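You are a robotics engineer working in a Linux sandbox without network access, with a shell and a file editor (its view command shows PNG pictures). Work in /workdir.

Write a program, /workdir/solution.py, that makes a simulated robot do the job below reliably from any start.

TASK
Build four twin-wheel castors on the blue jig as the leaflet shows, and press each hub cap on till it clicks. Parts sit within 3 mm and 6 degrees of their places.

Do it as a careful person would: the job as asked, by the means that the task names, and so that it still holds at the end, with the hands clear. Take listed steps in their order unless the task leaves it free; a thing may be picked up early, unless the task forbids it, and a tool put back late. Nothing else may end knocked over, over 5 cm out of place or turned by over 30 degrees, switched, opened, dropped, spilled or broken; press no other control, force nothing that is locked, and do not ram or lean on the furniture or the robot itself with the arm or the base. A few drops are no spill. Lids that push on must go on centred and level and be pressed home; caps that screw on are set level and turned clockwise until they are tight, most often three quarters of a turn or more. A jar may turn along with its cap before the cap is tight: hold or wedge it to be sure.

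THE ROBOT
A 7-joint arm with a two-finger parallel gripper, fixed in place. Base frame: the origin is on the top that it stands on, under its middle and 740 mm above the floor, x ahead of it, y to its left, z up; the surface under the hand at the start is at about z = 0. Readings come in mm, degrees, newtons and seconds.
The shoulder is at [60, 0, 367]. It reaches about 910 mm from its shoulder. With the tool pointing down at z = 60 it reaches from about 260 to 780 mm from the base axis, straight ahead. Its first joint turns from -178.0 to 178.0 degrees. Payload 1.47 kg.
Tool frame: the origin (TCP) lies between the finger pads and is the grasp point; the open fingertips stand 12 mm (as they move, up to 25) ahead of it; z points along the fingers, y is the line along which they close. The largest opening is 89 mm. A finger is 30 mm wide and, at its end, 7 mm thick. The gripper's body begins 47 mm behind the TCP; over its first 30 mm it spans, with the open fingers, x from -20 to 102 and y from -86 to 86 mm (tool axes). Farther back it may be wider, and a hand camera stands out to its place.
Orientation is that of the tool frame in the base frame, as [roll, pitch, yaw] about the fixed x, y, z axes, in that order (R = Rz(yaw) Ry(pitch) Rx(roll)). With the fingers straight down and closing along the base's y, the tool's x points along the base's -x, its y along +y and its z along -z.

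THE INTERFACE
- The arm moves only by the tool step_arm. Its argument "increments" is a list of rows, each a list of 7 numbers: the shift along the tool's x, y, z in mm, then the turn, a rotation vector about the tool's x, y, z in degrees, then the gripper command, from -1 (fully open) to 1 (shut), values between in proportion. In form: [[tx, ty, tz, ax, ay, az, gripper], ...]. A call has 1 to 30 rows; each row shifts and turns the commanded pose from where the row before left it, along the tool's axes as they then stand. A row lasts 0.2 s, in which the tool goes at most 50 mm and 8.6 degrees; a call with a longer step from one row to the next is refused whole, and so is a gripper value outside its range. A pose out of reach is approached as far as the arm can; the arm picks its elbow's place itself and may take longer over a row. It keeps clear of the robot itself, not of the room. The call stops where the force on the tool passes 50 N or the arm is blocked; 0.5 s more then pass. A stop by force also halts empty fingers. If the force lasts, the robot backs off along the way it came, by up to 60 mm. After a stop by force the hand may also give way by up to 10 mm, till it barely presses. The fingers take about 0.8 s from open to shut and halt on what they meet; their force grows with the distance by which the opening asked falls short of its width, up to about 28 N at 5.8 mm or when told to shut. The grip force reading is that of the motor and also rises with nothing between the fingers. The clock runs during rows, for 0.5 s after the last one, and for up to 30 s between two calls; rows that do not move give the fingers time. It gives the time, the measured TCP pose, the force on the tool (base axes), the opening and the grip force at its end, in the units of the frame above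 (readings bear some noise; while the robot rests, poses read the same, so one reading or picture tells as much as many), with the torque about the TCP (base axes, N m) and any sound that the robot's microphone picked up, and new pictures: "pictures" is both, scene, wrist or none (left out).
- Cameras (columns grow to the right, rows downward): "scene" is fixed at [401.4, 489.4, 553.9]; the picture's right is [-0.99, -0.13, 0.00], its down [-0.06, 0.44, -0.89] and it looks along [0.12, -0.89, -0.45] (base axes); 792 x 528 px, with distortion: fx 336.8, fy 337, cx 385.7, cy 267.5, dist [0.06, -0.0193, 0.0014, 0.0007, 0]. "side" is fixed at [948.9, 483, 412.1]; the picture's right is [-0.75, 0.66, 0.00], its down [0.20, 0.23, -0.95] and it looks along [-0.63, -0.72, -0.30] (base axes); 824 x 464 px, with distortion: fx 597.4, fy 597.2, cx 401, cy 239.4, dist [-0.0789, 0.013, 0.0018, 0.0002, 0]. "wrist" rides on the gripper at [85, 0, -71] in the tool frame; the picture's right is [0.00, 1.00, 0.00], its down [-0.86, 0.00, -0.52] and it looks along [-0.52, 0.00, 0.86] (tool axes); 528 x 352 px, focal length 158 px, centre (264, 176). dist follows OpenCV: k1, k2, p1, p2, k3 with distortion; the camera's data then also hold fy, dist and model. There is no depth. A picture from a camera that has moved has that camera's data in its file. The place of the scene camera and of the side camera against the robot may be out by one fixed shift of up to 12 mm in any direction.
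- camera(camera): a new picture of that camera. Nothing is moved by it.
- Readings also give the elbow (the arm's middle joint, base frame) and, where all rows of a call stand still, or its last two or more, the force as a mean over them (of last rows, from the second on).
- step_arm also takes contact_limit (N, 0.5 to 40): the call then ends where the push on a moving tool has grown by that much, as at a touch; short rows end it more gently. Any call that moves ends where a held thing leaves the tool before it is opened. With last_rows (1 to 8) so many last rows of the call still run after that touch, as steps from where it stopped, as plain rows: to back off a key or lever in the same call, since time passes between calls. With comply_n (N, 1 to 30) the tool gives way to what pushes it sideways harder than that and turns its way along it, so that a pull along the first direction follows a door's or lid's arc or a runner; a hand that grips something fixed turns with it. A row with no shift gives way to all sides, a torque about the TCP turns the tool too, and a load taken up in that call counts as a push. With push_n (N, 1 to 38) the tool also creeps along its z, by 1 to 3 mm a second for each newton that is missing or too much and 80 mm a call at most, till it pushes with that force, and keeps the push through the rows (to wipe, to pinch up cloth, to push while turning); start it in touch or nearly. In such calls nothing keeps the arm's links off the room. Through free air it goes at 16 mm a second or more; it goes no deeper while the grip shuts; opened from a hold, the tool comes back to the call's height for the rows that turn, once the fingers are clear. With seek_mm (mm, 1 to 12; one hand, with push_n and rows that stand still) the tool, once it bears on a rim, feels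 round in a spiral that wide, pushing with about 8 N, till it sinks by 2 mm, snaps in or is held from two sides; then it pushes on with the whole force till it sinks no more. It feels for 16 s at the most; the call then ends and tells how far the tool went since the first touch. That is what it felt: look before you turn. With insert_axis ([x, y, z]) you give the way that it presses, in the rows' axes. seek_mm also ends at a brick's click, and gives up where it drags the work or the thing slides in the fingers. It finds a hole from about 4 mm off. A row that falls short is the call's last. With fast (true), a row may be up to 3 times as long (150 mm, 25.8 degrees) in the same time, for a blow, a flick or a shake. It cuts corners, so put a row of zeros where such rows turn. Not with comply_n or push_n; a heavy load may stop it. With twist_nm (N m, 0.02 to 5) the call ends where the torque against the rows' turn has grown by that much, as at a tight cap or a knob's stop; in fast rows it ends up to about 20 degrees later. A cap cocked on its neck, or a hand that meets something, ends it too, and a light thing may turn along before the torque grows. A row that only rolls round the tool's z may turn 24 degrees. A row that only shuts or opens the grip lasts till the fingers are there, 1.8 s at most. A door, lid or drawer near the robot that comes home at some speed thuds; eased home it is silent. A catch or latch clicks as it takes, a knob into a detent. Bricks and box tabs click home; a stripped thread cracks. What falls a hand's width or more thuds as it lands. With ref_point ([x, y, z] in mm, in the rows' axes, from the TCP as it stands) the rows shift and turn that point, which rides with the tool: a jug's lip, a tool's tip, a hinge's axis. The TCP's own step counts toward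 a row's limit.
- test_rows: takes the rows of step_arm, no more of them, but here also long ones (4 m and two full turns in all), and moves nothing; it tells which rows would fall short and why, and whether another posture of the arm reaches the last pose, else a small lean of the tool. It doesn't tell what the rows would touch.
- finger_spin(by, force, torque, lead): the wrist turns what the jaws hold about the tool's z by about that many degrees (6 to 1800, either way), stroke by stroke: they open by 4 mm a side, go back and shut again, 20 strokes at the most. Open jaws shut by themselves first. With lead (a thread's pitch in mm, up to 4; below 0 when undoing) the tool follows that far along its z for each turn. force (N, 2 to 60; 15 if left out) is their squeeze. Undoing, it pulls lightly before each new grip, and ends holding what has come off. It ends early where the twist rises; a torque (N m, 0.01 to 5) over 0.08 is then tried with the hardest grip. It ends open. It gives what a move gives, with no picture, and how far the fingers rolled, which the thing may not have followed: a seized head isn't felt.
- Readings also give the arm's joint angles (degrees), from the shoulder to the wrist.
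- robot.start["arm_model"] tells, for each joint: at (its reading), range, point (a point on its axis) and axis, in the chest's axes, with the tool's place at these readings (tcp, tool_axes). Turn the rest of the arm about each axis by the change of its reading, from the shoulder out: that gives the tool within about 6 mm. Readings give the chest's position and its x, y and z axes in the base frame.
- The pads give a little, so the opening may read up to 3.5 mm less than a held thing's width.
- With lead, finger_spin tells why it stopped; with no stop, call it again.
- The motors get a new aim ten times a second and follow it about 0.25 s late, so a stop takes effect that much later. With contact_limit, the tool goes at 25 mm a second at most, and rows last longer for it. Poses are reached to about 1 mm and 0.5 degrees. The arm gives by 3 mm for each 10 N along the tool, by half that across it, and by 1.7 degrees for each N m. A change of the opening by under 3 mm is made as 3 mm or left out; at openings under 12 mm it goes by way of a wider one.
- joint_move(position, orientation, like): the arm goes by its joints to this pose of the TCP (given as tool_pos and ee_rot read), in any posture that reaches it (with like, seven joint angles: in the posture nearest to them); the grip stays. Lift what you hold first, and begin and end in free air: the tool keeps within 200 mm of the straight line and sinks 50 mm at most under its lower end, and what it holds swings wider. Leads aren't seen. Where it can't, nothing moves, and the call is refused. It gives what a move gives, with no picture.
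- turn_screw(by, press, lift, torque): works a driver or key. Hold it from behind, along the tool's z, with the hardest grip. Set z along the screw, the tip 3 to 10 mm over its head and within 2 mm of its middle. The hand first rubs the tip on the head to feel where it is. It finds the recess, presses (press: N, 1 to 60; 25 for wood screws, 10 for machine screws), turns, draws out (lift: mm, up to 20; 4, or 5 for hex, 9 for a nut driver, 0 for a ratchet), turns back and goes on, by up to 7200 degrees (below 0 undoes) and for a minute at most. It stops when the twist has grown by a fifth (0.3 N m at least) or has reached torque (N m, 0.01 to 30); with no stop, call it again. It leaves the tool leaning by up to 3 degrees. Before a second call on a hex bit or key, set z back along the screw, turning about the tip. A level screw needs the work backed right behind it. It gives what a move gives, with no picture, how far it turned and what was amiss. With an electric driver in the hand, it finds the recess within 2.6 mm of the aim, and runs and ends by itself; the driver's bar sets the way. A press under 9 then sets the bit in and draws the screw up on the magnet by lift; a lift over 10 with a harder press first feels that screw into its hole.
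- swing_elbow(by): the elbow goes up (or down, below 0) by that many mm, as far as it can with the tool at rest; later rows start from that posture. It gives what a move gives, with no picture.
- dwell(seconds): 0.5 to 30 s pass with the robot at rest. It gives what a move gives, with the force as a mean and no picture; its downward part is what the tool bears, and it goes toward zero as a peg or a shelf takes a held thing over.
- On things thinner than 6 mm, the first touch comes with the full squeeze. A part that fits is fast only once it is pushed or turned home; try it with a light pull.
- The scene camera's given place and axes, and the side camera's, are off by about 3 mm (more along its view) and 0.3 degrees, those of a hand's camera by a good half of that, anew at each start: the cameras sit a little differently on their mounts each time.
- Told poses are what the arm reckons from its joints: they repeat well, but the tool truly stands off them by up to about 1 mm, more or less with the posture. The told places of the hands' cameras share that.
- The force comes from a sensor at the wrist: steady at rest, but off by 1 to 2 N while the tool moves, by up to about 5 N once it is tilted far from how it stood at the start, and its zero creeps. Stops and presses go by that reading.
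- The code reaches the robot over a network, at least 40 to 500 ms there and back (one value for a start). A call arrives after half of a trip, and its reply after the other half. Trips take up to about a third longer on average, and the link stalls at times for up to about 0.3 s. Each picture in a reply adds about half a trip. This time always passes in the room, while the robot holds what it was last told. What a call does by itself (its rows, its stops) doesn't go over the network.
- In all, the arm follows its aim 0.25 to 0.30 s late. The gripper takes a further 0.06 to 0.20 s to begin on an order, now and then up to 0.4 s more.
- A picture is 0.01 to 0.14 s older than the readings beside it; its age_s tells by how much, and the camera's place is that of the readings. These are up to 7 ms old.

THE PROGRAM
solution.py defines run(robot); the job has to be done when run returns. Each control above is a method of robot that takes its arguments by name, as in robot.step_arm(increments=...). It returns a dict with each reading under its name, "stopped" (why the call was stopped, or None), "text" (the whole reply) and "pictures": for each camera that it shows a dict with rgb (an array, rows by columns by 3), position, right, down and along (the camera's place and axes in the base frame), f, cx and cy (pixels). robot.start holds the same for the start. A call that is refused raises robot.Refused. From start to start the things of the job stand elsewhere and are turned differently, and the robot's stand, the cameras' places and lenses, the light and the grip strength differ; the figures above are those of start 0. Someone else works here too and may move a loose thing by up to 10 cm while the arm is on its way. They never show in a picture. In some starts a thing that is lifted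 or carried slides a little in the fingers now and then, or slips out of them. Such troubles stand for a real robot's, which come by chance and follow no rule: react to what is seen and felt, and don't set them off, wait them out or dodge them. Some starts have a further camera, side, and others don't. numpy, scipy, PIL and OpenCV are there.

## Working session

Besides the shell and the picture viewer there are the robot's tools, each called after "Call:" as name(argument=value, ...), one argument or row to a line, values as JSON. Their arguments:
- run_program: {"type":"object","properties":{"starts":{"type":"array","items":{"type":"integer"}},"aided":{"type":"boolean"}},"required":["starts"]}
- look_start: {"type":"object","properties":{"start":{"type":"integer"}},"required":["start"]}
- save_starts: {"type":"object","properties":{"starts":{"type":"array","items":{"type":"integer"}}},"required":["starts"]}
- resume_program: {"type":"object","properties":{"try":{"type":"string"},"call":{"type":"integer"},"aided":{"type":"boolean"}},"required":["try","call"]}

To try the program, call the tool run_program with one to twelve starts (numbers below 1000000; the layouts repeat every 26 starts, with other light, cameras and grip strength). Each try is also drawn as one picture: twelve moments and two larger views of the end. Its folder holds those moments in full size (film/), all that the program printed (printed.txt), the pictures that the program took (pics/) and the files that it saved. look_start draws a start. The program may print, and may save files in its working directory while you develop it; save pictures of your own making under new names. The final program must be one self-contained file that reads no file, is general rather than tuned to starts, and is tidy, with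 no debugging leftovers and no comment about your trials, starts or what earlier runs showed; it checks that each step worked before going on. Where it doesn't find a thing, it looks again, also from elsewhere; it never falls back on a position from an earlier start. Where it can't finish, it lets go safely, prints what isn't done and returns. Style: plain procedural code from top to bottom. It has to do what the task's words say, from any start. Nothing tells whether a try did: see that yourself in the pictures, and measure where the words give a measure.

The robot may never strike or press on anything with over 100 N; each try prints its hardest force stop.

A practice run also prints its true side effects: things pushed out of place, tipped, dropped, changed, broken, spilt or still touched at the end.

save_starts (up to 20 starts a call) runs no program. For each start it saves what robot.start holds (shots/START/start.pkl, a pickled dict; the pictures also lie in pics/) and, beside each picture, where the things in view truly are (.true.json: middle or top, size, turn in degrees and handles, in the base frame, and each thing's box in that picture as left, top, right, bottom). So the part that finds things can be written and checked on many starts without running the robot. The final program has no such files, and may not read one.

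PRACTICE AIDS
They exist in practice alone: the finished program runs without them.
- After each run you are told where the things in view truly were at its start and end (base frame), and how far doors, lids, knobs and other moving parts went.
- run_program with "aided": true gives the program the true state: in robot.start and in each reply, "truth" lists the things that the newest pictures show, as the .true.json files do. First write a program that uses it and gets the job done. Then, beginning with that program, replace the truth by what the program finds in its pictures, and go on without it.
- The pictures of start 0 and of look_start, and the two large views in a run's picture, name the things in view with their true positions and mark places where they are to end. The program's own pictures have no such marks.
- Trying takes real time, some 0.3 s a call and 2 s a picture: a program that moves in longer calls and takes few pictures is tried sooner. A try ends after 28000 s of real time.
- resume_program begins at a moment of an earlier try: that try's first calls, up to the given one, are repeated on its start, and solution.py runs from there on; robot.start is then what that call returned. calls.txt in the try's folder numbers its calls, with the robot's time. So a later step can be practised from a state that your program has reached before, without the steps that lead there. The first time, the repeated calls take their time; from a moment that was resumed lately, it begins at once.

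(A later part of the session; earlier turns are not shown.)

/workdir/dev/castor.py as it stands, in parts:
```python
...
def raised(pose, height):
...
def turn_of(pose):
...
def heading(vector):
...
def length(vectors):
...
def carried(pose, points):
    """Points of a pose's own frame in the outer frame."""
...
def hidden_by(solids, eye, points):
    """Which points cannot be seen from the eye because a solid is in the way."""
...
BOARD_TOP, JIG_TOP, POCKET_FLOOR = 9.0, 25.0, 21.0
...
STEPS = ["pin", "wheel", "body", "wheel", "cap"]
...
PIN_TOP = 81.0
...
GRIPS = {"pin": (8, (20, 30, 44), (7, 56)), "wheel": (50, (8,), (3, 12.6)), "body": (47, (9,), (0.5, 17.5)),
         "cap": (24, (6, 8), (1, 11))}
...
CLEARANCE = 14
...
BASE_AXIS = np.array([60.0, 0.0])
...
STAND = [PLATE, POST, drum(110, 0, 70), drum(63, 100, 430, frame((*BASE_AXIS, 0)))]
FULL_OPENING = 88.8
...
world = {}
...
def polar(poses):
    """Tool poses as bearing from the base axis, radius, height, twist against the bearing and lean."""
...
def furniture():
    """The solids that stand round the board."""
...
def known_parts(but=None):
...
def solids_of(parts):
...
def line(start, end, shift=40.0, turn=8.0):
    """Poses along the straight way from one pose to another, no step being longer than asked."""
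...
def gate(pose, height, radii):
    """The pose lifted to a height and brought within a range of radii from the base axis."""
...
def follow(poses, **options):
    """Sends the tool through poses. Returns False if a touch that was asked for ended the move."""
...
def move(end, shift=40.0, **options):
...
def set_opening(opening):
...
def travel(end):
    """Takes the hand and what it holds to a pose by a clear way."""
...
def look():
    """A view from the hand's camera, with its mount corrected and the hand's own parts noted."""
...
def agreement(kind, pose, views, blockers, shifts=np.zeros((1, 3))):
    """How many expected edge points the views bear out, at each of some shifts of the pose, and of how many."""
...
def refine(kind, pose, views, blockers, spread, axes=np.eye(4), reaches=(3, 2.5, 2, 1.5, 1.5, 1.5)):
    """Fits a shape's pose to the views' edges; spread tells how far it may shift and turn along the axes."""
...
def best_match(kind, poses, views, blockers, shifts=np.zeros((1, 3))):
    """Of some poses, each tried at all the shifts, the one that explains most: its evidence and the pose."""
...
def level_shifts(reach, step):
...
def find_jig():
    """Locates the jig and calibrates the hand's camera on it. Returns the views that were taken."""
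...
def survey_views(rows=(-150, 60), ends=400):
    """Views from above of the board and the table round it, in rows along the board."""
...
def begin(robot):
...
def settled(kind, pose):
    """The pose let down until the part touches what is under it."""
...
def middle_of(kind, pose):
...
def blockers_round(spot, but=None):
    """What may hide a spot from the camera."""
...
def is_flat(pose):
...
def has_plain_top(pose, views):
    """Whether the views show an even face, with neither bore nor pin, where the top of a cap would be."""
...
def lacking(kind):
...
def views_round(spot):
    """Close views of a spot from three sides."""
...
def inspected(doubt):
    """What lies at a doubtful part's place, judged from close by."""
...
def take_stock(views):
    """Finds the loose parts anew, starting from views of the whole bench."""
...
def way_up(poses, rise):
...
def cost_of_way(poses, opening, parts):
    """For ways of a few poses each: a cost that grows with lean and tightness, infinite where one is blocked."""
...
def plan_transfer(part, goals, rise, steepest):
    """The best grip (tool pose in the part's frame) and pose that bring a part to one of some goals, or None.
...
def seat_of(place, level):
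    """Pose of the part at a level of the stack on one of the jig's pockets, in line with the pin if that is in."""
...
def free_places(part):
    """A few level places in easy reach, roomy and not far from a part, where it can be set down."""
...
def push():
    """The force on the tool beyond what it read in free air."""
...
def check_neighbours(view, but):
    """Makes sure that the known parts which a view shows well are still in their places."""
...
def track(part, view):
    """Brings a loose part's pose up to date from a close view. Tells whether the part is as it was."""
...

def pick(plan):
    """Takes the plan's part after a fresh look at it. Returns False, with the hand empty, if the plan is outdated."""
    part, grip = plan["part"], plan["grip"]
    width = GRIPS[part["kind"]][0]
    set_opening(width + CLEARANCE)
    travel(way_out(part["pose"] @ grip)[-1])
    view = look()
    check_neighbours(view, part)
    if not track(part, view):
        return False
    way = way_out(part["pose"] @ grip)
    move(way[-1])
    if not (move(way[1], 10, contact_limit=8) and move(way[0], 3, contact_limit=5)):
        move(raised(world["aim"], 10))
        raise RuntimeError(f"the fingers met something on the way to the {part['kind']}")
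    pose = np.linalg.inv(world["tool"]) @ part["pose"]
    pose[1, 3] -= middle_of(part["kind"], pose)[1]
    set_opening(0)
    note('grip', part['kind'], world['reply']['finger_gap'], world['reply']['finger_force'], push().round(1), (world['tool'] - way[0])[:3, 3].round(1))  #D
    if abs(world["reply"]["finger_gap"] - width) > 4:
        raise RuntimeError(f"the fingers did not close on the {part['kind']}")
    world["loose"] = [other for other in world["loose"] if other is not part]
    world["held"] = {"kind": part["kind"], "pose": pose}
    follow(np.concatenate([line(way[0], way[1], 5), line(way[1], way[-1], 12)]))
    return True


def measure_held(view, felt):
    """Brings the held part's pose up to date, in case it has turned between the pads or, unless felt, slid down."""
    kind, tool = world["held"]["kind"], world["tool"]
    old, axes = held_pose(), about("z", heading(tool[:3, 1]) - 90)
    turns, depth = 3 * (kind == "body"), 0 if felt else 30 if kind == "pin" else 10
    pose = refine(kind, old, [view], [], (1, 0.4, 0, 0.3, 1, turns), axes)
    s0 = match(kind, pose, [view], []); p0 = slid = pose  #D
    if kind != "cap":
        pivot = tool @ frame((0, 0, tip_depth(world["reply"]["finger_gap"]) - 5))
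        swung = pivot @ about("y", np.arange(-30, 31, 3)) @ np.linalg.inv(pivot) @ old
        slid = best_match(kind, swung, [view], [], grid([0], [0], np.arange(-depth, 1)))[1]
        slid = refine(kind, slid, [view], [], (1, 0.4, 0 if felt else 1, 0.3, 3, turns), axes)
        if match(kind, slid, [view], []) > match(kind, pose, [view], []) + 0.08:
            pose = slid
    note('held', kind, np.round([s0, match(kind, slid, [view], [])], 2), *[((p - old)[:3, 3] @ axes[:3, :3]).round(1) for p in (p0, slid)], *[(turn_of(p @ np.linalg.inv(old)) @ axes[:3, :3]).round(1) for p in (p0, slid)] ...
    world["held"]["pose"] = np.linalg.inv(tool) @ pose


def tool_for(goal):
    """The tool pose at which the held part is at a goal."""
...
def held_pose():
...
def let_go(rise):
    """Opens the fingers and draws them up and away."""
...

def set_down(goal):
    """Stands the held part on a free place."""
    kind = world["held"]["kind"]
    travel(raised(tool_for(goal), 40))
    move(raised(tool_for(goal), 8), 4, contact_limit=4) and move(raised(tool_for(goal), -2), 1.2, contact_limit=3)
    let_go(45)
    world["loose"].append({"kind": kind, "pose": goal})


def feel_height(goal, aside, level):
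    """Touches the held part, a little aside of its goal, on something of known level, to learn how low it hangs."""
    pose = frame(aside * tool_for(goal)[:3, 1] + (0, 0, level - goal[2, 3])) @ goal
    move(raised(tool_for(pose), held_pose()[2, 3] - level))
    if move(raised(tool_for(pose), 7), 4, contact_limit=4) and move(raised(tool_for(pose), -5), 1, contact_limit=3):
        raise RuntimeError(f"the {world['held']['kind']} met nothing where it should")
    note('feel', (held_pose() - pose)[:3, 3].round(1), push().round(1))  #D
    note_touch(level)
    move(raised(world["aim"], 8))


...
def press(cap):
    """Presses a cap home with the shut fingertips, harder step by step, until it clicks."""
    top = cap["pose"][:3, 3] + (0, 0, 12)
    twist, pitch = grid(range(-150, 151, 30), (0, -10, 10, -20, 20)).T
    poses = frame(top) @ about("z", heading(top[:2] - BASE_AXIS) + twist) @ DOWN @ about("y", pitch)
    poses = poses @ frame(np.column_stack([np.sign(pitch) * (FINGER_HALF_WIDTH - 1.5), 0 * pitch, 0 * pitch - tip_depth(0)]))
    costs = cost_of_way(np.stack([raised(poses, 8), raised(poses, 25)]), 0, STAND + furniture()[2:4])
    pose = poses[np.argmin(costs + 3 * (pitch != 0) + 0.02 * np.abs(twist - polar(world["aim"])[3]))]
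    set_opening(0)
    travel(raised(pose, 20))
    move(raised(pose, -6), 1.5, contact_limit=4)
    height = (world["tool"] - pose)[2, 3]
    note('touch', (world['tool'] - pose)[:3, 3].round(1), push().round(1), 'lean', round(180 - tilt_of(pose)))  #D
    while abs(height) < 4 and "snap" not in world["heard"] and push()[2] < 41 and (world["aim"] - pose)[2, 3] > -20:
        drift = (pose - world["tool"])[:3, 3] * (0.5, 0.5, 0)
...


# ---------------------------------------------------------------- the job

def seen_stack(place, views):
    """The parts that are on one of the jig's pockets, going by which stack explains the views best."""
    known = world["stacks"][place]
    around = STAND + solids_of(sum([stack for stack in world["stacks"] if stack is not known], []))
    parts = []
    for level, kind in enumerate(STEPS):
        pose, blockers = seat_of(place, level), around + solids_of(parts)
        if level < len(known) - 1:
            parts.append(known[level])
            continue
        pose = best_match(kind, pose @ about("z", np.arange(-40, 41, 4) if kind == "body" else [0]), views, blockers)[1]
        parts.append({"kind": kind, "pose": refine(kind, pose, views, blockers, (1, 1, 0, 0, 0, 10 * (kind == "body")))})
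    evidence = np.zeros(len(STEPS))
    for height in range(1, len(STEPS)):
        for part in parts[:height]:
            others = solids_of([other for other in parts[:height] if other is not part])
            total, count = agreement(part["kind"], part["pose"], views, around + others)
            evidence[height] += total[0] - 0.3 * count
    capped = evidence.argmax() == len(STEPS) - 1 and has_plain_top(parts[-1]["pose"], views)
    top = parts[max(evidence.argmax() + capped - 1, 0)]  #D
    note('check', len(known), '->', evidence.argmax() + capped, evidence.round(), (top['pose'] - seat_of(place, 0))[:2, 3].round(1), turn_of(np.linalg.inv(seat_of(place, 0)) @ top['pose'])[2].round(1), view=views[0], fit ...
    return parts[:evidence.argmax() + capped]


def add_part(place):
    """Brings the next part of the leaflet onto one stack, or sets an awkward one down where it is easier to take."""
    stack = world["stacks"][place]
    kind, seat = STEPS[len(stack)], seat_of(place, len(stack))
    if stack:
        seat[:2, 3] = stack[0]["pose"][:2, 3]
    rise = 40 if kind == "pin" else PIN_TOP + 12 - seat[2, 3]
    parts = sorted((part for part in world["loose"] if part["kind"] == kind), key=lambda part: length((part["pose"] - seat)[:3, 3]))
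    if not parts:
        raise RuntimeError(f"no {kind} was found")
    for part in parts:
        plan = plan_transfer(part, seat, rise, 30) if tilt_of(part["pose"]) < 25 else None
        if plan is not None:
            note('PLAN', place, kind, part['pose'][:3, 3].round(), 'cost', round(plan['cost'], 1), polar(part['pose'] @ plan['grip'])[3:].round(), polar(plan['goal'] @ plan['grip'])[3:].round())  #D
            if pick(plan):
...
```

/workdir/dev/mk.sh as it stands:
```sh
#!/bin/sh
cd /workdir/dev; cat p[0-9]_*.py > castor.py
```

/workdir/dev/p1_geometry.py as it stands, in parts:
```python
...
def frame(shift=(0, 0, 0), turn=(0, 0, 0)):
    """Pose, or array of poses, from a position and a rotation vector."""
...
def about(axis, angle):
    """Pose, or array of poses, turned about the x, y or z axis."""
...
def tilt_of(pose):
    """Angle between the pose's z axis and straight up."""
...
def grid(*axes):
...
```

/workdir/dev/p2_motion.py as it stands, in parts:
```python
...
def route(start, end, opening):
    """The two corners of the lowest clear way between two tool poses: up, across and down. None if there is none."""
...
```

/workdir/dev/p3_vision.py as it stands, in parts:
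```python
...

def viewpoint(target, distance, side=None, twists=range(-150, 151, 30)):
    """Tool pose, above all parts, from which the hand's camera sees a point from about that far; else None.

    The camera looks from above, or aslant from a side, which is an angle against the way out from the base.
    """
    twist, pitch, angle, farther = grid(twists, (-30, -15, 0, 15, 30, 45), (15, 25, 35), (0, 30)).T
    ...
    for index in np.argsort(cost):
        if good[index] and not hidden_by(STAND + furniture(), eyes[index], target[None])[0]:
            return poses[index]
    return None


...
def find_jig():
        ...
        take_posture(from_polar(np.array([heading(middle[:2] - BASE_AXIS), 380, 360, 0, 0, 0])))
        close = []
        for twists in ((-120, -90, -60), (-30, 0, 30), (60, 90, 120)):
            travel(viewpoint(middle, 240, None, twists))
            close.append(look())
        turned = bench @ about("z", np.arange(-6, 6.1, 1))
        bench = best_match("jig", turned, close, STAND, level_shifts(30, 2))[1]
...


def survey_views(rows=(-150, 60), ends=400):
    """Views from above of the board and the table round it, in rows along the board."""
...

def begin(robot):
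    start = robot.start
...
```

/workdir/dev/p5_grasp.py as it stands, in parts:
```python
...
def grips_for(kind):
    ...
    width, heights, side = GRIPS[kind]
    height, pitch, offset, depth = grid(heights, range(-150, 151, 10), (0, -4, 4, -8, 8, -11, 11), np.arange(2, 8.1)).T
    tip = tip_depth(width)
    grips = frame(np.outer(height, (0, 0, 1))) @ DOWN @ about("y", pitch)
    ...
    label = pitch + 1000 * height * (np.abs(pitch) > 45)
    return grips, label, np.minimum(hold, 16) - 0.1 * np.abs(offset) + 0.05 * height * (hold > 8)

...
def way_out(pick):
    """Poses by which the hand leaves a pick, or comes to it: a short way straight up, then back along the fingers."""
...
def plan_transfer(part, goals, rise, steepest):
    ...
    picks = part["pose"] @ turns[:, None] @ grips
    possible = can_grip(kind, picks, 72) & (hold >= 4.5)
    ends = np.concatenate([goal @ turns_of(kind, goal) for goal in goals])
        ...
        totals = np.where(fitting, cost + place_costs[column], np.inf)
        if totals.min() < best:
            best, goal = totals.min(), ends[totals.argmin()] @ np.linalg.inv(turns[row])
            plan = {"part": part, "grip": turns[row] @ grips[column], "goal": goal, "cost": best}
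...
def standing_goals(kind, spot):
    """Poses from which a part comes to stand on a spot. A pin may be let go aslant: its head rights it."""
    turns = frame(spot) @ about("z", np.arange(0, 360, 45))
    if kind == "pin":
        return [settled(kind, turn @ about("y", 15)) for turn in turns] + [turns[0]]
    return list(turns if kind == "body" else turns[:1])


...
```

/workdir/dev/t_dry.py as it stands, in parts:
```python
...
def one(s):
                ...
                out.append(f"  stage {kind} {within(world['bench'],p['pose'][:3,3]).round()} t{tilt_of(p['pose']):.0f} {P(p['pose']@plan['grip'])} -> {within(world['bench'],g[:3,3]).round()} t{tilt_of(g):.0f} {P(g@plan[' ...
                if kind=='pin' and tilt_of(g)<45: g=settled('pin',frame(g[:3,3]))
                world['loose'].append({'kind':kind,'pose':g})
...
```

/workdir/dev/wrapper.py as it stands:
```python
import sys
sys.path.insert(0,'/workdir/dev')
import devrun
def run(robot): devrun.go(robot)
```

```bash
cd /workdir/dev; cat > ed.py <<'E'
def sub(f,a,b,n=1):
    s=open(f).read(); assert s.count(a)>=1,(f,a)
    if n: assert s.count(a)==n,(f,a,s.count(a))
    open(f,'w').write(s.replace(a,b))
E
python3 - <<'E'
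from ed import sub
f='p5_grasp.py'
sub(f,"    height, pitch, offset, depth = grid(heights, range(-150, 151, 10), (0, -4, 4, -8, 8, -11, 11), np.arange(2, 8.1)).T\n",
"    height, pitch, offset, depth = grid(heights, range(-150, 151, 10), (0, -4, 4, -8, 8, -11, 11), np.arange(2, 8.1, 0.75)).T\n")
sub(f,"0.05 * height * (hold > 8)","0.05 * height * (hold > 12)")
sub(f,"(hold >= 4.5)","(hold >= 3.3)")
sub(f,"        if totals.min() < best:\n","        if totals.min() < best and route(world[\"aim\"], way_out(picks[row, column])[-1], opening):\n")
sub(f,'''    """Poses from which a part comes to stand on a spot. A pin may be let go aslant: its head rights it."""
    turns = frame(spot) @ about("z", np.arange(0, 360, 45))
    if kind == "pin":
        return [settled(kind, turn @ about("y", 15)) for turn in turns] + [turns[0]]
    return list(turns if kind == "body" else turns[:1])
''','''    """Poses from which a part comes to stand on a spot: upright, or so little aslant that it rights itself."""
    turns = frame(spot) @ about("z", np.arange(0, 360, 45))
    if kind == "body":
        return list(turns)
    return [turns[0]] + [settled(kind, turn @ about("y", 15 if kind == "pin" else 30)) for turn in turns]
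''')
sub('t_dry.py',"if kind=='pin' and tilt_of(g)<45: g=settled('pin',frame(g[:3,3]))","if 1<tilt_of(g)<45: g=settled(kind,frame(g[:3,3]))")
E
./mk.sh; time OMP_NUM_THREADS=1 timeout 560 python3 t_dry.py
```

```text
0 6s
1 9s
  stage cap [138. 373.   6.] t34 [10, 4, -26] -> [-260.   40.    6.] t30 [-4, -2, -30] cost 43
2 13s
  stage pin [-160.  354.   13.] t99 [-83, -49, -6] -> [-280.  -20.    3.] t15 [0, 0, 35] cost 69
  stage cap [141. 360.   8.] t42 [-44, -12, -28] -> [-280.   80.    6.] t30 [0, 0, -40] cost 54
3 8s
  stage cap [-116.  373.    6.] t35 [20, 7, 6] -> [-200.  380.    6.] t30 [2, 0, 0] cost 27
4 8s
  stage pin [ 41. 377.  13.] t99 [22, 0, -1] -> [  29. -485.   13.] t99 [-134, -1, 1] cost 18
  stage pin [  29. -485.   13.] t99 [-135, 28, -27] -> [  80. -420.    3.] t15 [-5, -4, -45] cost 74
5 7s
  stage pin [-28. 385.  13.] t99 [17, -5, 18] -> [-160.  440.    3.] t15 [6, 7, -65] cost 72
6 9s
  stage wheel [-145. -128.    7.] t16 [40, -16, 33] -> [-200. -320.   13.] t30 [-3, 1, 20] cost 47
  stage cap [123. 370.   8.] t43 [56, 4, 9] -> [ 40. 320.  15.] t30 [-3, -1, -10] cost 32
7 7s
8 5s
9 7s
10 8s
  stage cap [ -11. -370.    7.] t39 [-74, 9, 3] -> [-220.   20.    6.] t30 [3, 0, 0] cost 32
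  stage cap [ 16. 370.   7.] t43 [12, -7, -19] -> [-220.  220.    6.] t30 [2, 1, -30] cost 45
  cap 2 NONE [([149.0, -322.0, 15.0], 135), ([127.0, 357.0, -0.0], 0)]
  cap 3 NONE [([127.0, 357.0, -0.0], 0)]
11 7s
12 9s
  stage pin [-167.  279.   13.] t99 [-85, -39, -3] -> [-280.  300.    3.] t15 [-7, 6, 45] cost 72
  stage cap [ 33. 372.   6.] t34 [35, 5, 8] -> [-200.  280.    6.] t30 [2, 0, 0] cost 32
13 8s
  stage wheel [-142.  153.    8.] t19 [-138, -9, 24] -> [-220.  -20.   13.] t30 [0, 0, -10] cost 38
14 7s
  cap 1 cost 62 [1, 0, -30] [0, 0, -30]
  stage cap [-149.  231.    5.] t33 [64, -5, -6] -> [-280.  260.    6.] t30 [0, 0, 0] cost 32
15 9s
  stage pin [ 83. 391.  13.] t99 [25, 0, -1] -> [  29. -485.   13.] t99 [-134, -1, 1] cost 18
  stage pin [  29. -485.   13.] t99 [-135, 28, -28] -> [   0. -480.    3.] t15 [-4, -7, -45] cost 75
  stage cap [-15. 370.   8.] t45 [8, -11, 3] -> [-200.  280.    6.] t30 [3, 0, -10] cost 32
16 7s
  stage cap [-139. -356.   21.] t90 [16, -11, 38] -> [  40. -320.   15.] t30 [2, 1, -20] cost 52
17 8s
  stage cap [ 133. -371.    8.] t47 [-30, 4, 6] -> [-200. -420.    6.] t30 [-2, 0, -10] cost 24
18 12s
  stage pin [105. 388.  13.] t99 [73, -37, 12] -> [-240. -220.    3.] t15 [2, 2, -45] cost 72
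  stage pin [ 54. 397.  13.] t99 [71, -37, 13] -> [-240. -220.    3.] t15 [2, 2, -45] cost 72
  stage wheel [-145.  168.    7.] t17 [40, -10, 25] -> [-200. -120.   12.] t30 [-3, 0, 10] cost 41
  stage cap [  6. 372.   6.] t40 [88, 2, 9] -> [ 40. 320.  15.] t30 [2, 0, -10] cost 31
19 6s
  stage pin [-137.  395.   13.] t99 [8, -3, 19] -> [-260.  380.    3.] t15 [-4, -5, -65] cost 72
20 7s
  stage pin [  30. -388.   13.] t99 [-79, 38, 8] -> [-280.  120.    3.] t15 [0, 0, -45] cost 72
21 9s
  stage pin [  21. -384.   13.] t99 [-43, 27, 28] -> [ 100. -420.    3.] t15 [-7, -6, -45] cost 71
  stage pin [ 99. 388.  13.] t99 [27, 0, -1] -> [-137.  459.   13.] t99 [135, 1, 1] cost 18
  stage pin [-137.  459.   13.] t99 [-45, -35, -35] -> [-240.  280.    3.] t15 [-3, 2, 35] cost 68
22 6s
  stage cap [ 19. 377.   5.] t31 [30, 12, -5] -> [-200.  280.    6.] t30 [2, 0, -10] cost 30
23 10s
  stage pin [  26. -386.   13.] t99 [-78, 38, 8] -> [-280.  180.    3.] t15 [-5, -4, -45] cost 72
  stage pin [ 17. 383.  13.] t99 [23, 8, -19] -> [-93. 207.  22.] t99 [-138, -14, 16] cost 38
  stage pin [-93. 207.  22.] t99 [43, 26, -29] -> [-280.   40.    3.] t15 [-6, 5, 45] cost 71
24 7s
  stage pin [-69. 384.  13.] t99 [13, -4, 18] -> [-280.  380.    3.] t15 [-6, -7, -65] cost 72
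25 7s
  stage pin [ 48. 386.  13.] t99 [24, 0, -1] -> [-283.  219.   13.] t99 [-135, -1, 1] cost 18
  stage pin [-283.  219.   13.] t99 [-136, 27, -28] -> [-180.  440.    3.] t15 [4, 3, -45] cost 74
real	1m45.234s
user	3m16.297s
sys	0m5.589s
```

```bash
cd /workdir/dev; python3 - <<'E'
from ed import sub
f='p6_work.py'
s=open(f).read()
i=s.index('def pick(plan):'); j=s.index('def measure_held')
s=s[:i]+'''def close_on(part):
    """Shuts the fingers on a part and notes how it sits between them."""
    kind, pose = part["kind"], np.linalg.inv(world["tool"]) @ part["pose"]
    pose[1, 3] -= middle_of(kind, pose)[1]
    set_opening(0)
    note('grip', kind, world['reply']['finger_gap'], world['reply']['finger_force'], push().round(1))  #D
    if abs(world["reply"]["finger_gap"] - GRIPS[kind][0]) > 4:
        raise RuntimeError(f"the fingers did not close on the {kind}")
    world["held"] = {"kind": kind, "pose": pose}


def pick(plan):
    """Takes the plan's part after a fresh look at it. Returns False, with the hand empty, if the plan is outdated."""
    part, grip = plan["part"], plan["grip"]
    world["failed"].append(part["pose"] @ grip)
    set_opening(GRIPS[part["kind"]][0] + CLEARANCE)
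    travel(way_out(part["pose"] @ grip)[-1])
    view = look()
    check_neighbours(view, part)
    unmoved = track(part, view)
    if unmoved:
        way = way_out(part["pose"] @ grip)
        deeper = 2.5 if part["kind"] == "pin" and not is_flat(part["pose"]) else 0
        move(way[-1])
        if not (move(way[1], 10, contact_limit=8) and move(raised(way[0], -deeper), 1.5, contact_limit=4)):
            note('met', (world['tool'] - way[0])[:3, 3].round(1))  #D
            if (world["tool"] - way[0])[2, 3] > 3:
                raise RuntimeError(f"the hand met something on the way to the {part['kind']}")
            move(raised(world["aim"], 1))
        close_on(part)
        world["loose"] = [other for other in world["loose"] if other is not part]
        follow(np.concatenate([line(way[0], way[1], 5), line(way[1], way[-1], 12)]))
    world["failed"].pop()
    return unmoved


'''+s[j:]
s=s.replace('''    pose = refine(kind, old, [view], [], (1, 0.4, 0, 0.3, 1, turns), axes)
''','''    if kind == "body":
        old = best_match(kind, old @ about("z", np.arange(-16, 17, 4)), [view], [], level_shifts(1, 1))[1]
    pose = refine(kind, old, [view], [], (1, 0.4, 0, 0.3, 1, turns), axes)
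''')
i=s.index('def set_down(goal):'); j=s.index('def feel_height')
s=s[:i]+'''def set_down(goal):
    """Lowers the held part from where it hangs over a free place until it touches, and lets go."""
    if move(raised(tool_for(goal), 9), 3, contact_limit=4):
        move(raised(tool_for(goal), -3), 1.2, contact_limit=3)
    note('down', (held_pose() - goal)[:3, 3].round(1))  #D
    let_go(45)


'''+s[j:]
s=s.replace('''    costs = cost_of_way(np.stack([raised(poses, 8), raised(poses, 25)]), 0, STAND + furniture()[2:4])
''','''    costs = cost_of_way(way_up(raised(poses, 8), 17), 0, [])
''')
i=s.index('# ---------------------------------------------------------------- the job')
s=s[:i]+'''# ---------------------------------------------------------------- the job

def fit_on_pin(kind, pose, views, blockers, turns):
    """A stacked part near a pose, fitted to the views; a body is tried at each of the turns about its pin."""
    pose = best_match(kind, pose @ about("z", turns if kind == "body" else [0]), views, blockers)[1]
    return {"kind": kind, "pose": refine(kind, pose, views, blockers, (1, 1, 0, 0, 0, 10 * (kind == "body")))}


def seen_stack(place, views):
    """The parts that are on one of the jig's pockets, going by which stack explains the views best."""
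    known = world["stacks"][place]
    around = STAND + solids_of(sum([stack for stack in world["stacks"] if stack is not known], []))
    parts = known[:-1]
    for level in range(len(parts), len(STEPS)):
        parts.append(fit_on_pin(STEPS[level], seat_of(place, level), views, around + solids_of(parts), range(-40, 41, 4)))
    evidence = np.zeros(len(STEPS))
    for height in range(1, len(STEPS)):
        for part in parts[:height]:
            others = solids_of([other for other in parts[:height] if other is not part])
            total, count = agreement(part["kind"], part["pose"], views, around + others)
            evidence[height] += total[0] - 0.3 * count
    capped = evidence.argmax() == len(STEPS) - 1 and has_plain_top(parts[-1]["pose"], views)
    top = parts[max(evidence.argmax() + capped - 1, 0)]  #D
    note('check', len(known), '->', evidence.argmax() + capped, evidence.round(), (top['pose'] - seat_of(place, 0))[:2, 3].round(1), turn_of(np.linalg.inv(seat_of(place, 0)) @ top['pose'])[2].round(1), view=views[-1], fit=(top['kind'], top['pose']))  #D
    return parts[:evidence.argmax() + capped]


def align_body(place):
    """Turns the body on top of a stack about its pin until its stem points as the leaflet shows."""
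    stack, seat = world["stacks"][place], seat_of(place, STEPS.index("body"))
    for attempt in range(4):
        views = views_round(seat[:3, 3])
        body = stack[-1] = fit_on_pin("body", seat, views, blockers_round(seat[:3, 3], stack[-1]), range(0, 360, 4))
        error = turn_of(np.linalg.inv(seat) @ body["pose"])[2]
        note('align', place, error.round(1), view=views[-1], fit=('body', body['pose']))  #D
        if abs(error) < 2.5 + 0.5 * attempt:
            return
        plan = plan_transfer(body, [body["pose"] @ about("z", -np.clip(error, -60, 60))], 45, 30)
        if plan is None:
            break
        set_opening(GRIPS["body"][0] + CLEARANCE)
        travel(raised(body["pose"] @ plan["grip"], 45))
        if not move(raised(body["pose"] @ plan["grip"], 2), 3, contact_limit=5):
            break
        close_on(body)
        measure_held(look(), felt=True)
        turn = turn_of(np.linalg.inv(held_pose()) @ plan["goal"])[2]
        follow(held_pose() @ about("z", np.linspace(0, turn, 13)) @ np.linalg.inv(world["held"]["pose"]))
        let_go(45)
    raise RuntimeError("a stem does not point as it should")


def stage(parts):
    """Moves one of some awkward parts to where it is easier to take, and looks how it lies there."""
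    plan = next(filter(None, map(plan_staging, parts)), None)
    if plan is None:
        raise RuntimeError(f"no {parts[0]['kind']} can be reached")
    kind, goal = plan["part"]["kind"], plan["goal"]
    note('STAGE', kind, plan['part']['pose'][:3, 3].round(), round(tilt_of(plan['part']['pose'])), 'cost', round(plan['cost'], 1), polar(plan['part']['pose'] @ plan['grip'])[3:].round(), goal[:3, 3].round(), round(tilt_of(goal)), polar(goal @ plan['grip'])[3:].round())  #D
    if pick(plan):
        travel(raised(tool_for(goal), 40))
        set_down(goal)
        part = {"kind": kind, "pose": goal if tilt_of(goal) > 45 else settled(kind, frame(goal[:3, 3]))}
        world["loose"].append(part)
        seen = inspected(part)
        if seen["kind"] != kind or seen["score"] < 0.3:
            raise RuntimeError(f"the {kind} did not stay where it was set down")
        part.update(seen)


def add_part(place):
    """Brings the next part of the leaflet onto one stack."""
    stack = world["stacks"][place]
    kind, seat = STEPS[len(stack)], seat_of(place, len(stack))
    rise = 40 if kind == "pin" else PIN_TOP + 12 - seat[2, 3]
    for _ in range(7):
        parts = [part for part in world["loose"] if part["kind"] == kind]
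        if not parts:
            raise RuntimeError(f"no {kind} was found")
        parts.sort(key=lambda part: length((part["pose"] - seat)[:3, 3]))
        plan = next(filter(None, (plan_transfer(part, [seat], rise, 30) for part in parts if tilt_of(part["pose"]) < 25)), None)
        if plan is not None: note('PLAN', place, kind, plan['part']['pose'][:3, 3].round(), 'cost', round(plan['cost'], 1), polar(plan['part']['pose'] @ plan['grip'])[3:].round(), polar(plan['goal'] @ plan['grip'])[3:].round(), round(heading(plan['grip'][:2, 1]) + 90))  #D
        if plan is None:
            stage(parts)
        elif pick(plan):
            world["heard"] = ""
            (seat_pin if kind == "pin" else thread)(plan["goal"])
            let_go(max(rise, 45))
            seen = seen_stack(place, [look()])
            if len(seen) <= len(stack):
                raise RuntimeError(f"the {kind} is not on its place")
            stack.append(seen[len(stack)])
            return
    raise RuntimeError(f"no {kind} could be taken")


def put_aside():
    """Sets the held part down on a free place or, if there is none, on what is under it."""
    part = {"kind": world["held"]["kind"], "pose": held_pose()}
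    turned = about("z", np.arange(0, 360, 15)) @ frame(-middle_of(part["kind"], part["pose"])) @ part["pose"]
    for spot in free_places(part):
        goals = np.array([settled(part["kind"], frame(spot) @ pose) for pose in turned])
        costs = cost_of_way(way_up(raised(tool_for(goals), 2), 40), GRIPS[part["kind"]][0] + CLEARANCE, known_parts())
        goal = goals[costs.argmin()]
        if costs.min() < np.inf and route(world["aim"], raised(tool_for(goal), 40), world["reply"]["finger_gap"]):
            travel(raised(tool_for(goal), 40))
            break
    else:
        goal = settled(part["kind"], part["pose"])
    set_down(goal)


def free_hand():
    """Empties the hand and lifts it clear of the parts."""
    world["aim"], held, gap = world["tool"], world["held"], world["reply"]["finger_gap"]
    if held is None or abs(gap - GRIPS[held["kind"]][0]) > 6:
        world["held"] = None
        set_opening(min(gap + 8, FULL_OPENING))
    move(raised(world["aim"], max(150 - world["aim"][2, 3], 0)), 5, contact_limit=20)
    move(gate(world["aim"], 0, (280, 640)), 10, contact_limit=20)
    if world["held"] is not None:
        put_aside()
        move(raised(world["aim"], 60))


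def unfinished():
    """The places whose castor is not complete, the least advanced first."""
    places = [place for place, stack in enumerate(world["stacks"]) if not (stack and stack[-1].get("clicked"))]
    return sorted(places, key=lambda place: len(world["stacks"][place]) % len(STEPS))


def look_over(setbacks):
    """Finds out what is on the jig and where the loose parts are, looking farther round if some are lacking."""
    set_opening(FULL_OPENING)
    views = [] if "bench" in world else find_jig()
    for place in sorted(unfinished()) if setbacks else []:
        level = min(len(world["stacks"][place]), len(STEPS) - 1)
        world["stacks"][place] = seen_stack(place, views_round(seat_of(place, level)[:3, 3]))
    views += survey_views((-150, 60), 400 - 30 * (setbacks % 3))
    take_stock(views)
    if any(lacking(kind) for kind in GRIPS):
        take_stock(views + survey_views((-290, -40), 520 - 30 * (setbacks % 3)))


def build():
    """Does the steps that are left, each on all four castors before the next."""
    while unfinished():
        place = unfinished()[0]
        stack = world["stacks"][place]
        if stack and stack[-1]["kind"] == "body":
            align_body(place)
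        if len(stack) < len(STEPS):
            add_part(place)
        else:
            press(stack[-1])


def run(robot):
    begin(robot)
    fruitless, most_built = 0, 0
    for setbacks in range(20):
        try:
            if setbacks:
                free_hand()
            if fruitless >= 5:
                break
            if unfinished():
                look_over(setbacks)
                build()
                free_hand()
            break
        except (RuntimeError, robot.Refused) as trouble:
            print(f"Setback: {trouble}.")
            note('TROUBLE', trouble)  #D
            built = len(sum(world["stacks"], []))
            fruitless, most_built = 1 if built > most_built else fruitless + 1, max(built, most_built)
    for place in sorted(unfinished()):
        missing = STEPS[len(world["stacks"][place]):] or ["the click of its cap"]
        print(f"Not done: castor {place + 1} lacks {', '.join(missing)}.")
    if not unfinished():
        print("All four castors are built.")


def note(*words, **extra): print(*words)  #D
'''
open(f,'w').write(s)
E
./mk.sh; python3 -c "import castor"; python3 -m pyflakes castor.py 2>&1 | head
```

```text
python3.13: No module named pyflakes
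```

```bash
cd /workdir/dev; python3 - <<'E'
from ed import sub
f='p6_work.py'
sub(f,"for setbacks in range(20):","for setbacks in range(24):")
sub(f,"if fruitless >= 5:","if fruitless >= 5 or setbacks >= 20:")
sub(f,"except (RuntimeError, robot.Refused) as trouble:\n","except (RuntimeError, ValueError, robot.Refused) as trouble:\n")
sub(f,"            note('TROUBLE', trouble)  #D\n","            note('TROUBLE', repr(trouble), __import__('traceback').format_exc() if isinstance(trouble, ValueError) else '')  #D\n")
f='p3_vision.py'
sub(f,'''def viewpoint(target, distance, side=None, twists=range(-150, 151, 30)):
    """Tool pose, above all parts, from which the hand's camera sees a point from about that far; else None.

    The camera looks from above, or aslant from a side, which is an angle against the way out from the base.
    """''','''def look_at(target, distance, side=None, twists=range(-150, 151, 30)):
    """A list with one view of a point from about that far, taken with the hand above all parts; empty if there is none.

    The camera looks from above, or aslant from a side, which is an angle against the way out from the base.
    """''')
sub(f,'''        if good[index] and not hidden_by(STAND + furniture(), eyes[index], target[None])[0]:
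            return poses[index]
    return None
''','''        if good[index] and not hidden_by(STAND + furniture(), eyes[index], target[None])[0] \\
                and route(world["aim"], poses[index], world["reply"]["finger_gap"]):
            travel(poses[index])
            return [look()]
    return []
''')
sub(f,'''        close = []
        for twists in ((-120, -90, -60), (-30, 0, 30), (60, 90, 120)):
            travel(viewpoint(middle, 240, None, twists))
            close.append(look())
''','''        close = [view for twist in (-90, 0, 90) for view in look_at(middle, 240, None, (twist - 30, twist, twist + 30))]
''')
s=open(f).read()
i=s.index('def survey_views'); j=s.index('def begin(')
s=s[:i]+'''def survey_views(rows, ends):
    """Views from above of the board and the table round it, in rows along the board."""
    targets = carried(world["bench"], grid(rows, np.linspace(-ends, ends, 6), [BOARD_TOP]))
    targets = targets[np.argsort(heading(targets[:, :2] - BASE_AXIS))]
    return [view for target in targets for view in look_at(gate(frame(target), 0, (150, 740))[:3, 3], 230)]


'''+s[j:]
open(f,'w').write(s)
sub('p4_parts.py','''    views = []
    for side in (-120, 0, 120):
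        pose = viewpoint(spot, 170, side)
        if pose is not None:
            travel(pose)
            views.append(look())
''','''    views = [view for side in (-120, 0, 120) for view in look_at(spot, 170, side)]
''')
E
./mk.sh; grep -n "viewpoint\|furniture()\[" castor.py; python3 -c "import castor"; cmp wrapper.py ../solution.py
```

```text
(no output)
```

Call:
run_program(
  starts=[28,30,49,44],
  aided=true,
)

```text
start 28: the program ran to its end; ended at 1966 s after 1488 calls; force stops 0; side effects: none; picture: runs/022_start28/film.png
truly, at the start (base frame, mm): axle pin middle [724.0, -91.0, 8.0], turned -9.0 degrees; orange wheel middle [510.0, 7.0, 8.0], turned 167.0 degrees; orange wheel middle [525.0, -265.0, 17.0], turned 180.0 degrees; castor body middle [524.0, -362.0, 18.0], turned -180.0 degrees; axle pin middle [45.0, -185.0, 39.0], turned 180.0 degrees; orange wheel middle [254.0, -136.0, 15.0], turned -25.0 degrees; orange wheel middle [215.0, -265.0, 17.0], turned 180.0 degrees; castor body middle [221.0, -368.0, 18.0], turned 158.0 degrees; axle pin middle [736.0, -210.0, 39.0], turned 155.0 degrees; orange wheel middle [659.0, -125.0, 13.0], turned -166.0 degrees; orange wheel middle [610.0, -233.0, 17.0], turned -10.0 degrees; castor body middle [615.0, -328.0, 18.0], turned 108.0 degrees; axle pin middle [45.0, -245.0, 39.0], turned 180.0 degrees; orange wheel middle [133.0, -185.0, 17.0], turned 180.0 degrees; orange wheel middle [133.0, -265.0, 17.0], turned 180.0 degrees; castor body middle [106.0, -377.0, 18.0], turned 10.0 degrees
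truly, at the end (base frame, mm): axle pin middle [416.0, -327.0, 51.0], turned 99.0 degrees; orange wheel middle [417.0, -235.0, 66.0], turned -179.0 degrees; orange wheel middle [416.0, -235.0, 33.0], turned -180.0 degrees; castor body middle [418.0, -219.0, 50.0], turned -1.0 degrees; axle pin middle [325.0, -326.0, 51.0], turned -135.0 degrees; orange wheel middle [325.0, -235.0, 66.0], turned -28.0 degrees; orange wheel middle [324.0, -235.0, 33.0], turned -166.0 degrees; castor body middle [326.0, -219.0, 50.0], turned -1.0 degrees; axle pin middle [417.0, -235.0, 51.0], turned 141.0 degrees; orange wheel middle [416.0, -327.0, 66.0], turned -165.0 degrees; orange wheel middle [415.0, -327.0, 33.0], turned -27.0 degrees; castor body middle [415.0, -343.0, 50.0], turned -179.0 degrees; axle pin middle [324.0, -234.0, 51.0], turned -136.0 degrees; orange wheel middle [325.0, -326.0, 66.0], turned 180.0 degrees; orange wheel middle [325.0, -326.0, 33.0], turned -150.0 degrees; castor body middle [324.0, -342.0, 50.0], turned 179.0 degrees
Setback: no cap can be reached.
Setback: the cap is no longer where it was.
Setback: no cap can be reached.
Setback: no cap can be reached.
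orld["aim"]] * 2)
    ~~~~~~^^^^^^^^^^^^^^^^^^^^
  File "/workdir/dev/castor.py", line 398, in follow
    take_reply(world["robot"].step_arm(increments=rows, **options))
               ~~~~~~~~~~~~~~~~~~~~~~~^^^^^^^^^^^^^^^^^^^^^^^^^^^^
  File "/workdir/dev/devrun.py", line 17, in step_arm
    tick()
    ~~~~^^
  File "/workdir/dev/devrun.py", line 11, in tick
    if count[0]>2600 or time.time()-T0>3000: raise Cap()
                                             ^^^^^^^^^^^
devrun.go.<locals>.Cap

stacks [5, 5, 5, 4] cpu 157 views 232 calls 1257

start 30: the program ran to its end; ended at 1610 s after 948 calls; force stops 0; side effects: none; picture: runs/022_start30/film.png
truly, at the start (base frame, mm): axle pin middle [167.0, 538.0, 39.0], turned -163.0 degrees; orange wheel middle [185.0, 325.0, 17.0], turned -90.0 degrees; orange wheel middle [293.0, 481.0, 17.0], turned -177.0 degrees; castor body middle [362.0, 324.0, 18.0], turned -90.0 degrees; axle pin middle [185.0, -155.0, 39.0], turned -90.0 degrees; orange wheel middle [196.0, 36.0, 17.0], turned -103.0 degrees; orange wheel middle [265.0, 15.0, 17.0], turned -90.0 degrees; castor body middle [375.0, 17.0, 18.0], turned 100.0 degrees; axle pin middle [322.0, 582.0, 8.0], turned -164.0 degrees; orange wheel middle [176.0, 418.0, 17.0], turned -135.0 degrees; orange wheel middle [276.0, 342.0, 17.0], turned 33.0 degrees; castor body middle [362.0, 412.0, 18.0], turned -90.0 degrees; axle pin middle [269.0, -161.0, 39.0], turned 60.0 degrees; orange wheel middle [185.0, -67.0, 17.0], turned -90.0 degrees; orange wheel middle [265.0, -67.0, 17.0], turned -90.0 degrees; castor body middle [362.0, -74.0, 18.0], turned -90.0 degrees
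truly, at the end (base frame, mm): axle pin middle [234.0, 217.0, 51.0], turned 170.0 degrees; orange wheel middle [233.0, 217.0, 33.0], turned -118.0 degrees; orange wheel middle [326.0, 216.0, 66.0], turned 140.0 degrees; castor body middle [217.0, 218.0, 50.0], turned 89.0 degrees; axle pin middle [234.0, 124.0, 51.0], turned -13.0 degrees; orange wheel middle [233.0, 123.0, 33.0], turned -103.0 degrees; orange wheel middle [326.0, 125.0, 33.0], turned -60.0 degrees; castor body middle [218.0, 125.0, 50.0], turned 88.0 degrees; axle pin middle [326.0, 217.0, 51.0], turned 77.0 degrees; orange wheel middle [234.0, 217.0, 66.0], turned 149.0 degrees; orange wheel middle [325.0, 217.0, 33.0], turned 80.0 degrees; castor body middle [342.0, 215.0, 50.0], turned -90.0 degrees; axle pin middle [326.0, 125.0, 51.0], turned 118.0 degrees; orange wheel middle [326.0, 125.0, 66.0], turned -59.0 degrees; orange wheel middle [234.0, 124.0, 66.0], turned -61.0 degrees; castor body middle [342.0, 124.0, 50.0], turned -89.0 degrees
Setback: a body is no longer where it was.
All four castors are built.
stacks [5, 5, 5, 5] cpu 99 views 132 calls 816

start 49: the program ran to its end; ended at 1426 s after 966 calls; force stops 0; side effects: none; picture: runs/022_start49/film.png
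truly, at the start (base frame, mm): axle pin middle [762.0, 344.0, 8.0], turned -35.0 degrees; orange wheel middle [491.0, 378.0, 8.0], turned -111.0 degrees; orange wheel middle [571.0, 175.0, 17.0], turned 134.0 degrees; castor body middle [627.0, 115.0, 18.0], turned -135.0 degrees; axle pin middle [183.0, -243.0, 8.0], turned -40.0 degrees; orange wheel middle [272.0, 73.0, 17.0], turned 170.0 degrees; orange wheel middle [339.0, -35.0, 17.0], turned -135.0 degrees; castor body middle [407.0, -105.0, 18.0], turned -135.0 degrees; axle pin middle [642.0, 307.0, 39.0], turned -150.0 degrees; orange wheel middle [614.0, 382.0, 17.0], turned -89.0 degrees; orange wheel middle [617.0, 242.0, 17.0], turned -135.0 degrees; castor body middle [689.0, 177.0, 18.0], turned -135.0 degrees; axle pin middle [205.0, -141.0, 39.0], turned -135.0 degrees; orange wheel middle [225.0, -37.0, 17.0], turned -135.0 degrees; orange wheel middle [281.0, -93.0, 17.0], turned -135.0 degrees; castor body middle [342.0, -167.0, 18.0], turned -2.0 degrees
truly, at the end (base frame, mm): axle pin middle [525.0, 63.0, 51.0], turned 53.0 degrees; orange wheel middle [460.0, 128.0, 66.0], turned -84.0 degrees; orange wheel middle [460.0, 128.0, 33.0], turned 150.0 degrees; castor body middle [449.0, 140.0, 50.0], turned 46.0 degrees; axle pin middle [460.0, -1.0, 51.0], turned 61.0 degrees; orange wheel middle [396.0, 64.0, 66.0], turned -101.0 degrees; orange wheel middle [395.0, 63.0, 33.0], turned -121.0 degrees; castor body middle [384.0, 75.0, 50.0], turned 46.0 degrees; axle pin middle [460.0, 128.0, 51.0], turned -161.0 degrees; orange wheel middle [525.0, 64.0, 66.0], turned -164.0 degrees; orange wheel middle [525.0, 64.0, 33.0], turned -152.0 degrees; castor body middle [536.0, 52.0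, 50.0], turned -136.0 degrees; axle pin middle [395.0, 64.0, 51.0], turned -77.0 degrees; orange wheel middle [460.0, -1.0, 66.0], turned -152.0 degrees; orange wheel middle [459.0, -1.0, 33.0], turned -105.0 degrees; castor body middle [470.0, -14.0, 50.0], turned -139.0 degrees
All four castors are built.
stacks [5, 5, 5, 5] cpu 77 views 129 calls 837

start 44: the program ran to its end; ended at 1638 s after 1223 calls; force stops 0; side effects: none; picture: runs/022_start44/film.png
truly, at the start (base frame, mm): axle pin middle [386.0, 88.0, 8.0], turned 176.0 degrees; orange wheel middle [132.0, -162.0, 15.0], turned -165.0 degrees; orange wheel middle [265.0, -175.0, 17.0], turned -90.0 degrees; castor body middle [362.0, -176.0, 18.0], turned -90.0 degrees; axle pin middle [185.0, -655.0, 39.0], turned -90.0 degrees; orange wheel middle [153.0, -435.0, 17.0], turned -4.0 degrees; orange wheel middle [265.0, -485.0, 17.0], turned -90.0 degrees; castor body middle [368.0, -484.0, 18.0], turned 140.0 degrees; axle pin middle [334.0, 97.0, 8.0], turned -160.0 degrees; orange wheel middle [159.0, -65.0, 17.0], turned -143.0 degrees; orange wheel middle [264.0, -21.0, 17.0], turned 98.0 degrees; castor body middle [362.0, -88.0, 18.0], turned -90.0 degrees; axle pin middle [245.0, -655.0, 39.0], turned -90.0 degrees; orange wheel middle [185.0, -567.0, 17.0], turned -90.0 degrees; orange wheel middle [265.0, -567.0, 17.0], turned -90.0 degrees; castor body middle [362.0, -574.0, 18.0], turned -90.0 degrees
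truly, at the end (base frame, mm): axle pin middle [327.0, -377.0, 51.0], turned 57.0 degrees; orange wheel middle [326.0, -284.0, 66.0], turned 0.0 degrees; orange wheel middle [235.0, -284.0, 33.0], turned -104.0 degrees; castor body middle [219.0, -283.0, 50.0], turned 90.0 degrees; axle pin middle [234.0, -284.0, 51.0], turned -73.0 degrees; orange wheel middle [235.0, -376.0, 33.0], turned 42.0 degrees; orange wheel middle [326.0, -377.0, 33.0], turned -90.0 degrees; castor body middle [219.0, -375.0, 50.0], turned 91.0 degrees; axle pin middle [326.0, -284.0, 51.0], turned -16.0 degrees; orange wheel middle [234.0, -284.0, 66.0], turned 173.0 degrees; orange wheel middle [326.0, -284.0, 33.0], turned 53.0 degrees; castor body middle [342.0, -285.0, 50.0], turned -90.0 degrees; axle pin middle [235.0, -376.0, 51.0], turned -74.0 degrees; orange wheel middle [327.0, -376.0, 66.0], turned -59.0 degrees; orange wheel middle [235.0, -376.0, 66.0], turned -74.0 degrees; castor body middle [342.0, -377.0, 50.0], turned -90.0 degrees
Setback: the hand met something on the way to the wheel.
Setback: the arm stopped early (short of its aim).
All four castors are built.
stacks [5, 5, 5, 5] cpu 156 views 179 calls 1044
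```

```bash
cd /workdir/runs; grep -n "STAGE\|TROUBLE\|STOCK\|insp\| met\|down\|align" 022_start28/log.txt | cut -c1-170 | tail -70
```

```text
1: 122.5 v17 insp pin 0.44 -> pin 0.52 tilt 99.0 [-190.  354.    8.]
2: 146.1 v20 insp cap 0.39 -> cap 0.28 tilt 0.0 [-128.  357.    6.]
3: 168.6 v23 insp cap 0.39 -> cap 0.24 tilt 44.0 [144. 361.  12.]
4: 192.2 v26 insp cap 0.31 -> cap 0.28 tilt 54.0 [ 127. -305.   23.]
5: 219.5 v29 insp cap 0.26 -> cap 0.35 tilt 92.0 [-132. -358.   21.]
6: 236.7 v32 insp cap 0.24 -> cap 0.41 tilt 0.0 [ 128. -358.    6.]
7: 236.7 v32 STOCK lacking [0, 0, 0, 0] fix [ 0.2 -1.4  1.4]
46: 382.6 v45 STAGE pin [ 725. -120.   12.] 99 cost 68.7 [-85. -49.  -5.] [352.   0.   3.] 15 [-0.  0. 35.]
49: 417.0 v46 down [0.5 0.7 0.7]
50: 439.3 v49 insp pin 0 -> pin 0.56 tilt 0.0 [-281.  -18.   30.]
110: 776.1 v80 align 0 -1.4 | true-est [-0.4, -1.1, 0.4]
117: 827.3 v86 align 1 -1.7 | true-est [-0.5, -0.9, 0.4]
124: 876.1 v92 align 2 -0.4 | true-est [1.2, -0.8, 0.4]
131: 926.1 v98 align 3 0.6 | true-est [0.8, -0.7, 0.4]
169:1125.5 v113 TROUBLE RuntimeError('no cap can be reached') 
171:1227.6 v131 insp cap 0.44 -> cap 0.31 tilt 42.0 [143. 361.  13.]
172:1250.7 v134 insp cap 0.37 -> cap 0.27 tilt 0.0 [ 129. -357.    6.]
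173:1276.3 v137 insp cap 0.35 -> cap 0.23 tilt 0.0 [-128.  357.    6.]
174:1299.1 v140 insp cap 0.32 -> cap 0.25 tilt 0.0 [-79. -66.  15.]
175:1329.3 v143 insp cap 0.3 -> cap 0.32 tilt 93.0 [-132. -357.   21.]
176:1347.7 v146 insp cap 0.27 -> cap 0.27 tilt 116.0 [-76. -11.  39.]
177:1371.2 v149 insp cap 0.25 -> cap 0.22 tilt 0.0 [ 79. 357.   6.]
178:1396.7 v152 insp cap 0.21 -> cap 0.24 tilt 0.0 [-72. -76.  31.]
179:1396.7 v152 STOCK lacking [0, 0, 0, 0] fix [ 0.2 -1.4  1.4]
180:1396.7 v152 STAGE cap [  14. -141.   21.] 93 cost 49.9 [16. -3. 12.] [492. -80.   6.] 30 [ 11.   9. -49.]
182:1406.0 v153 TROUBLE RuntimeError('the cap is no longer where it was') 
184:1517.5 v171 insp cap 0.4 -> cap 0.29 tilt 0.0 [ 128. -357.    6.]
185:1543.4 v174 insp cap 0.37 -> cap 0.3 tilt 0.0 [-129.  357.    6.]
186:1566.1 v177 insp cap 0.33 -> cap 0.24 tilt 140.0 [143. 360.  13.]
187:1593.5 v180 insp cap 0.33 -> cap 0.26 tilt 0.0 [114. 357.   6.]
188:1621.1 v183 insp cap 0.3 -> cap 0.36 tilt 93.0 [-115. -364.   21.]
189:1641.6 v186 insp cap 0.26 -> cap 0.15 tilt 180.0 [82. 69. 15.]
190:1663.7 v189 insp cap 0.26 -> cap 0.21 tilt 0.0 [ 79. 357.   6.]
191:1687.2 v192 insp cap 0.25 -> cap 0.31 tilt 84.0 [-92.  74.  38.]
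192:1687.2 v192 STOCK lacking [0, 0, 0, 0] fix [ 0.2 -1.4  1.4]
193:1687.2 v192 TROUBLE RuntimeError('no cap can be reached') 
195:1798.5 v210 insp cap 0.34 -> cap 0.24 tilt 0.0 [116. 357.   6.]
196:1819.3 v213 insp cap 0.31 -> cap 0.28 tilt 0.0 [-128.  357.    6.]
197:1842.1 v216 insp cap 0.31 -> cap 0.28 tilt 41.0 [143. 361.  13.]
198:1867.1 v219 insp cap 0.3 -> cap 0.33 tilt 87.0 [ 76. -68.  36.]
199:1889.0 v222 insp cap 0.3 -> cap 0.33 tilt 0.0 [ 128. -358.    6.]
200:1915.9 v225 insp cap 0.3 -> cap 0.3 tilt 89.0 [-132. -357.   20.]
201:1936.6 v228 insp cap 0.27 -> cap 0.23 tilt 0.0 [ 51. 358.   6.]
202:1957.4 v231 insp cap 0.26 -> cap 0.2 tilt 0.0 [  6. 357.   6.]
203:1957.4 v231 STOCK lacking [0, 0, 0, 0] fix [ 0.2 -1.4  1.4]
204:1957.4 v231 TROUBLE RuntimeError('no cap can be reached') 
```

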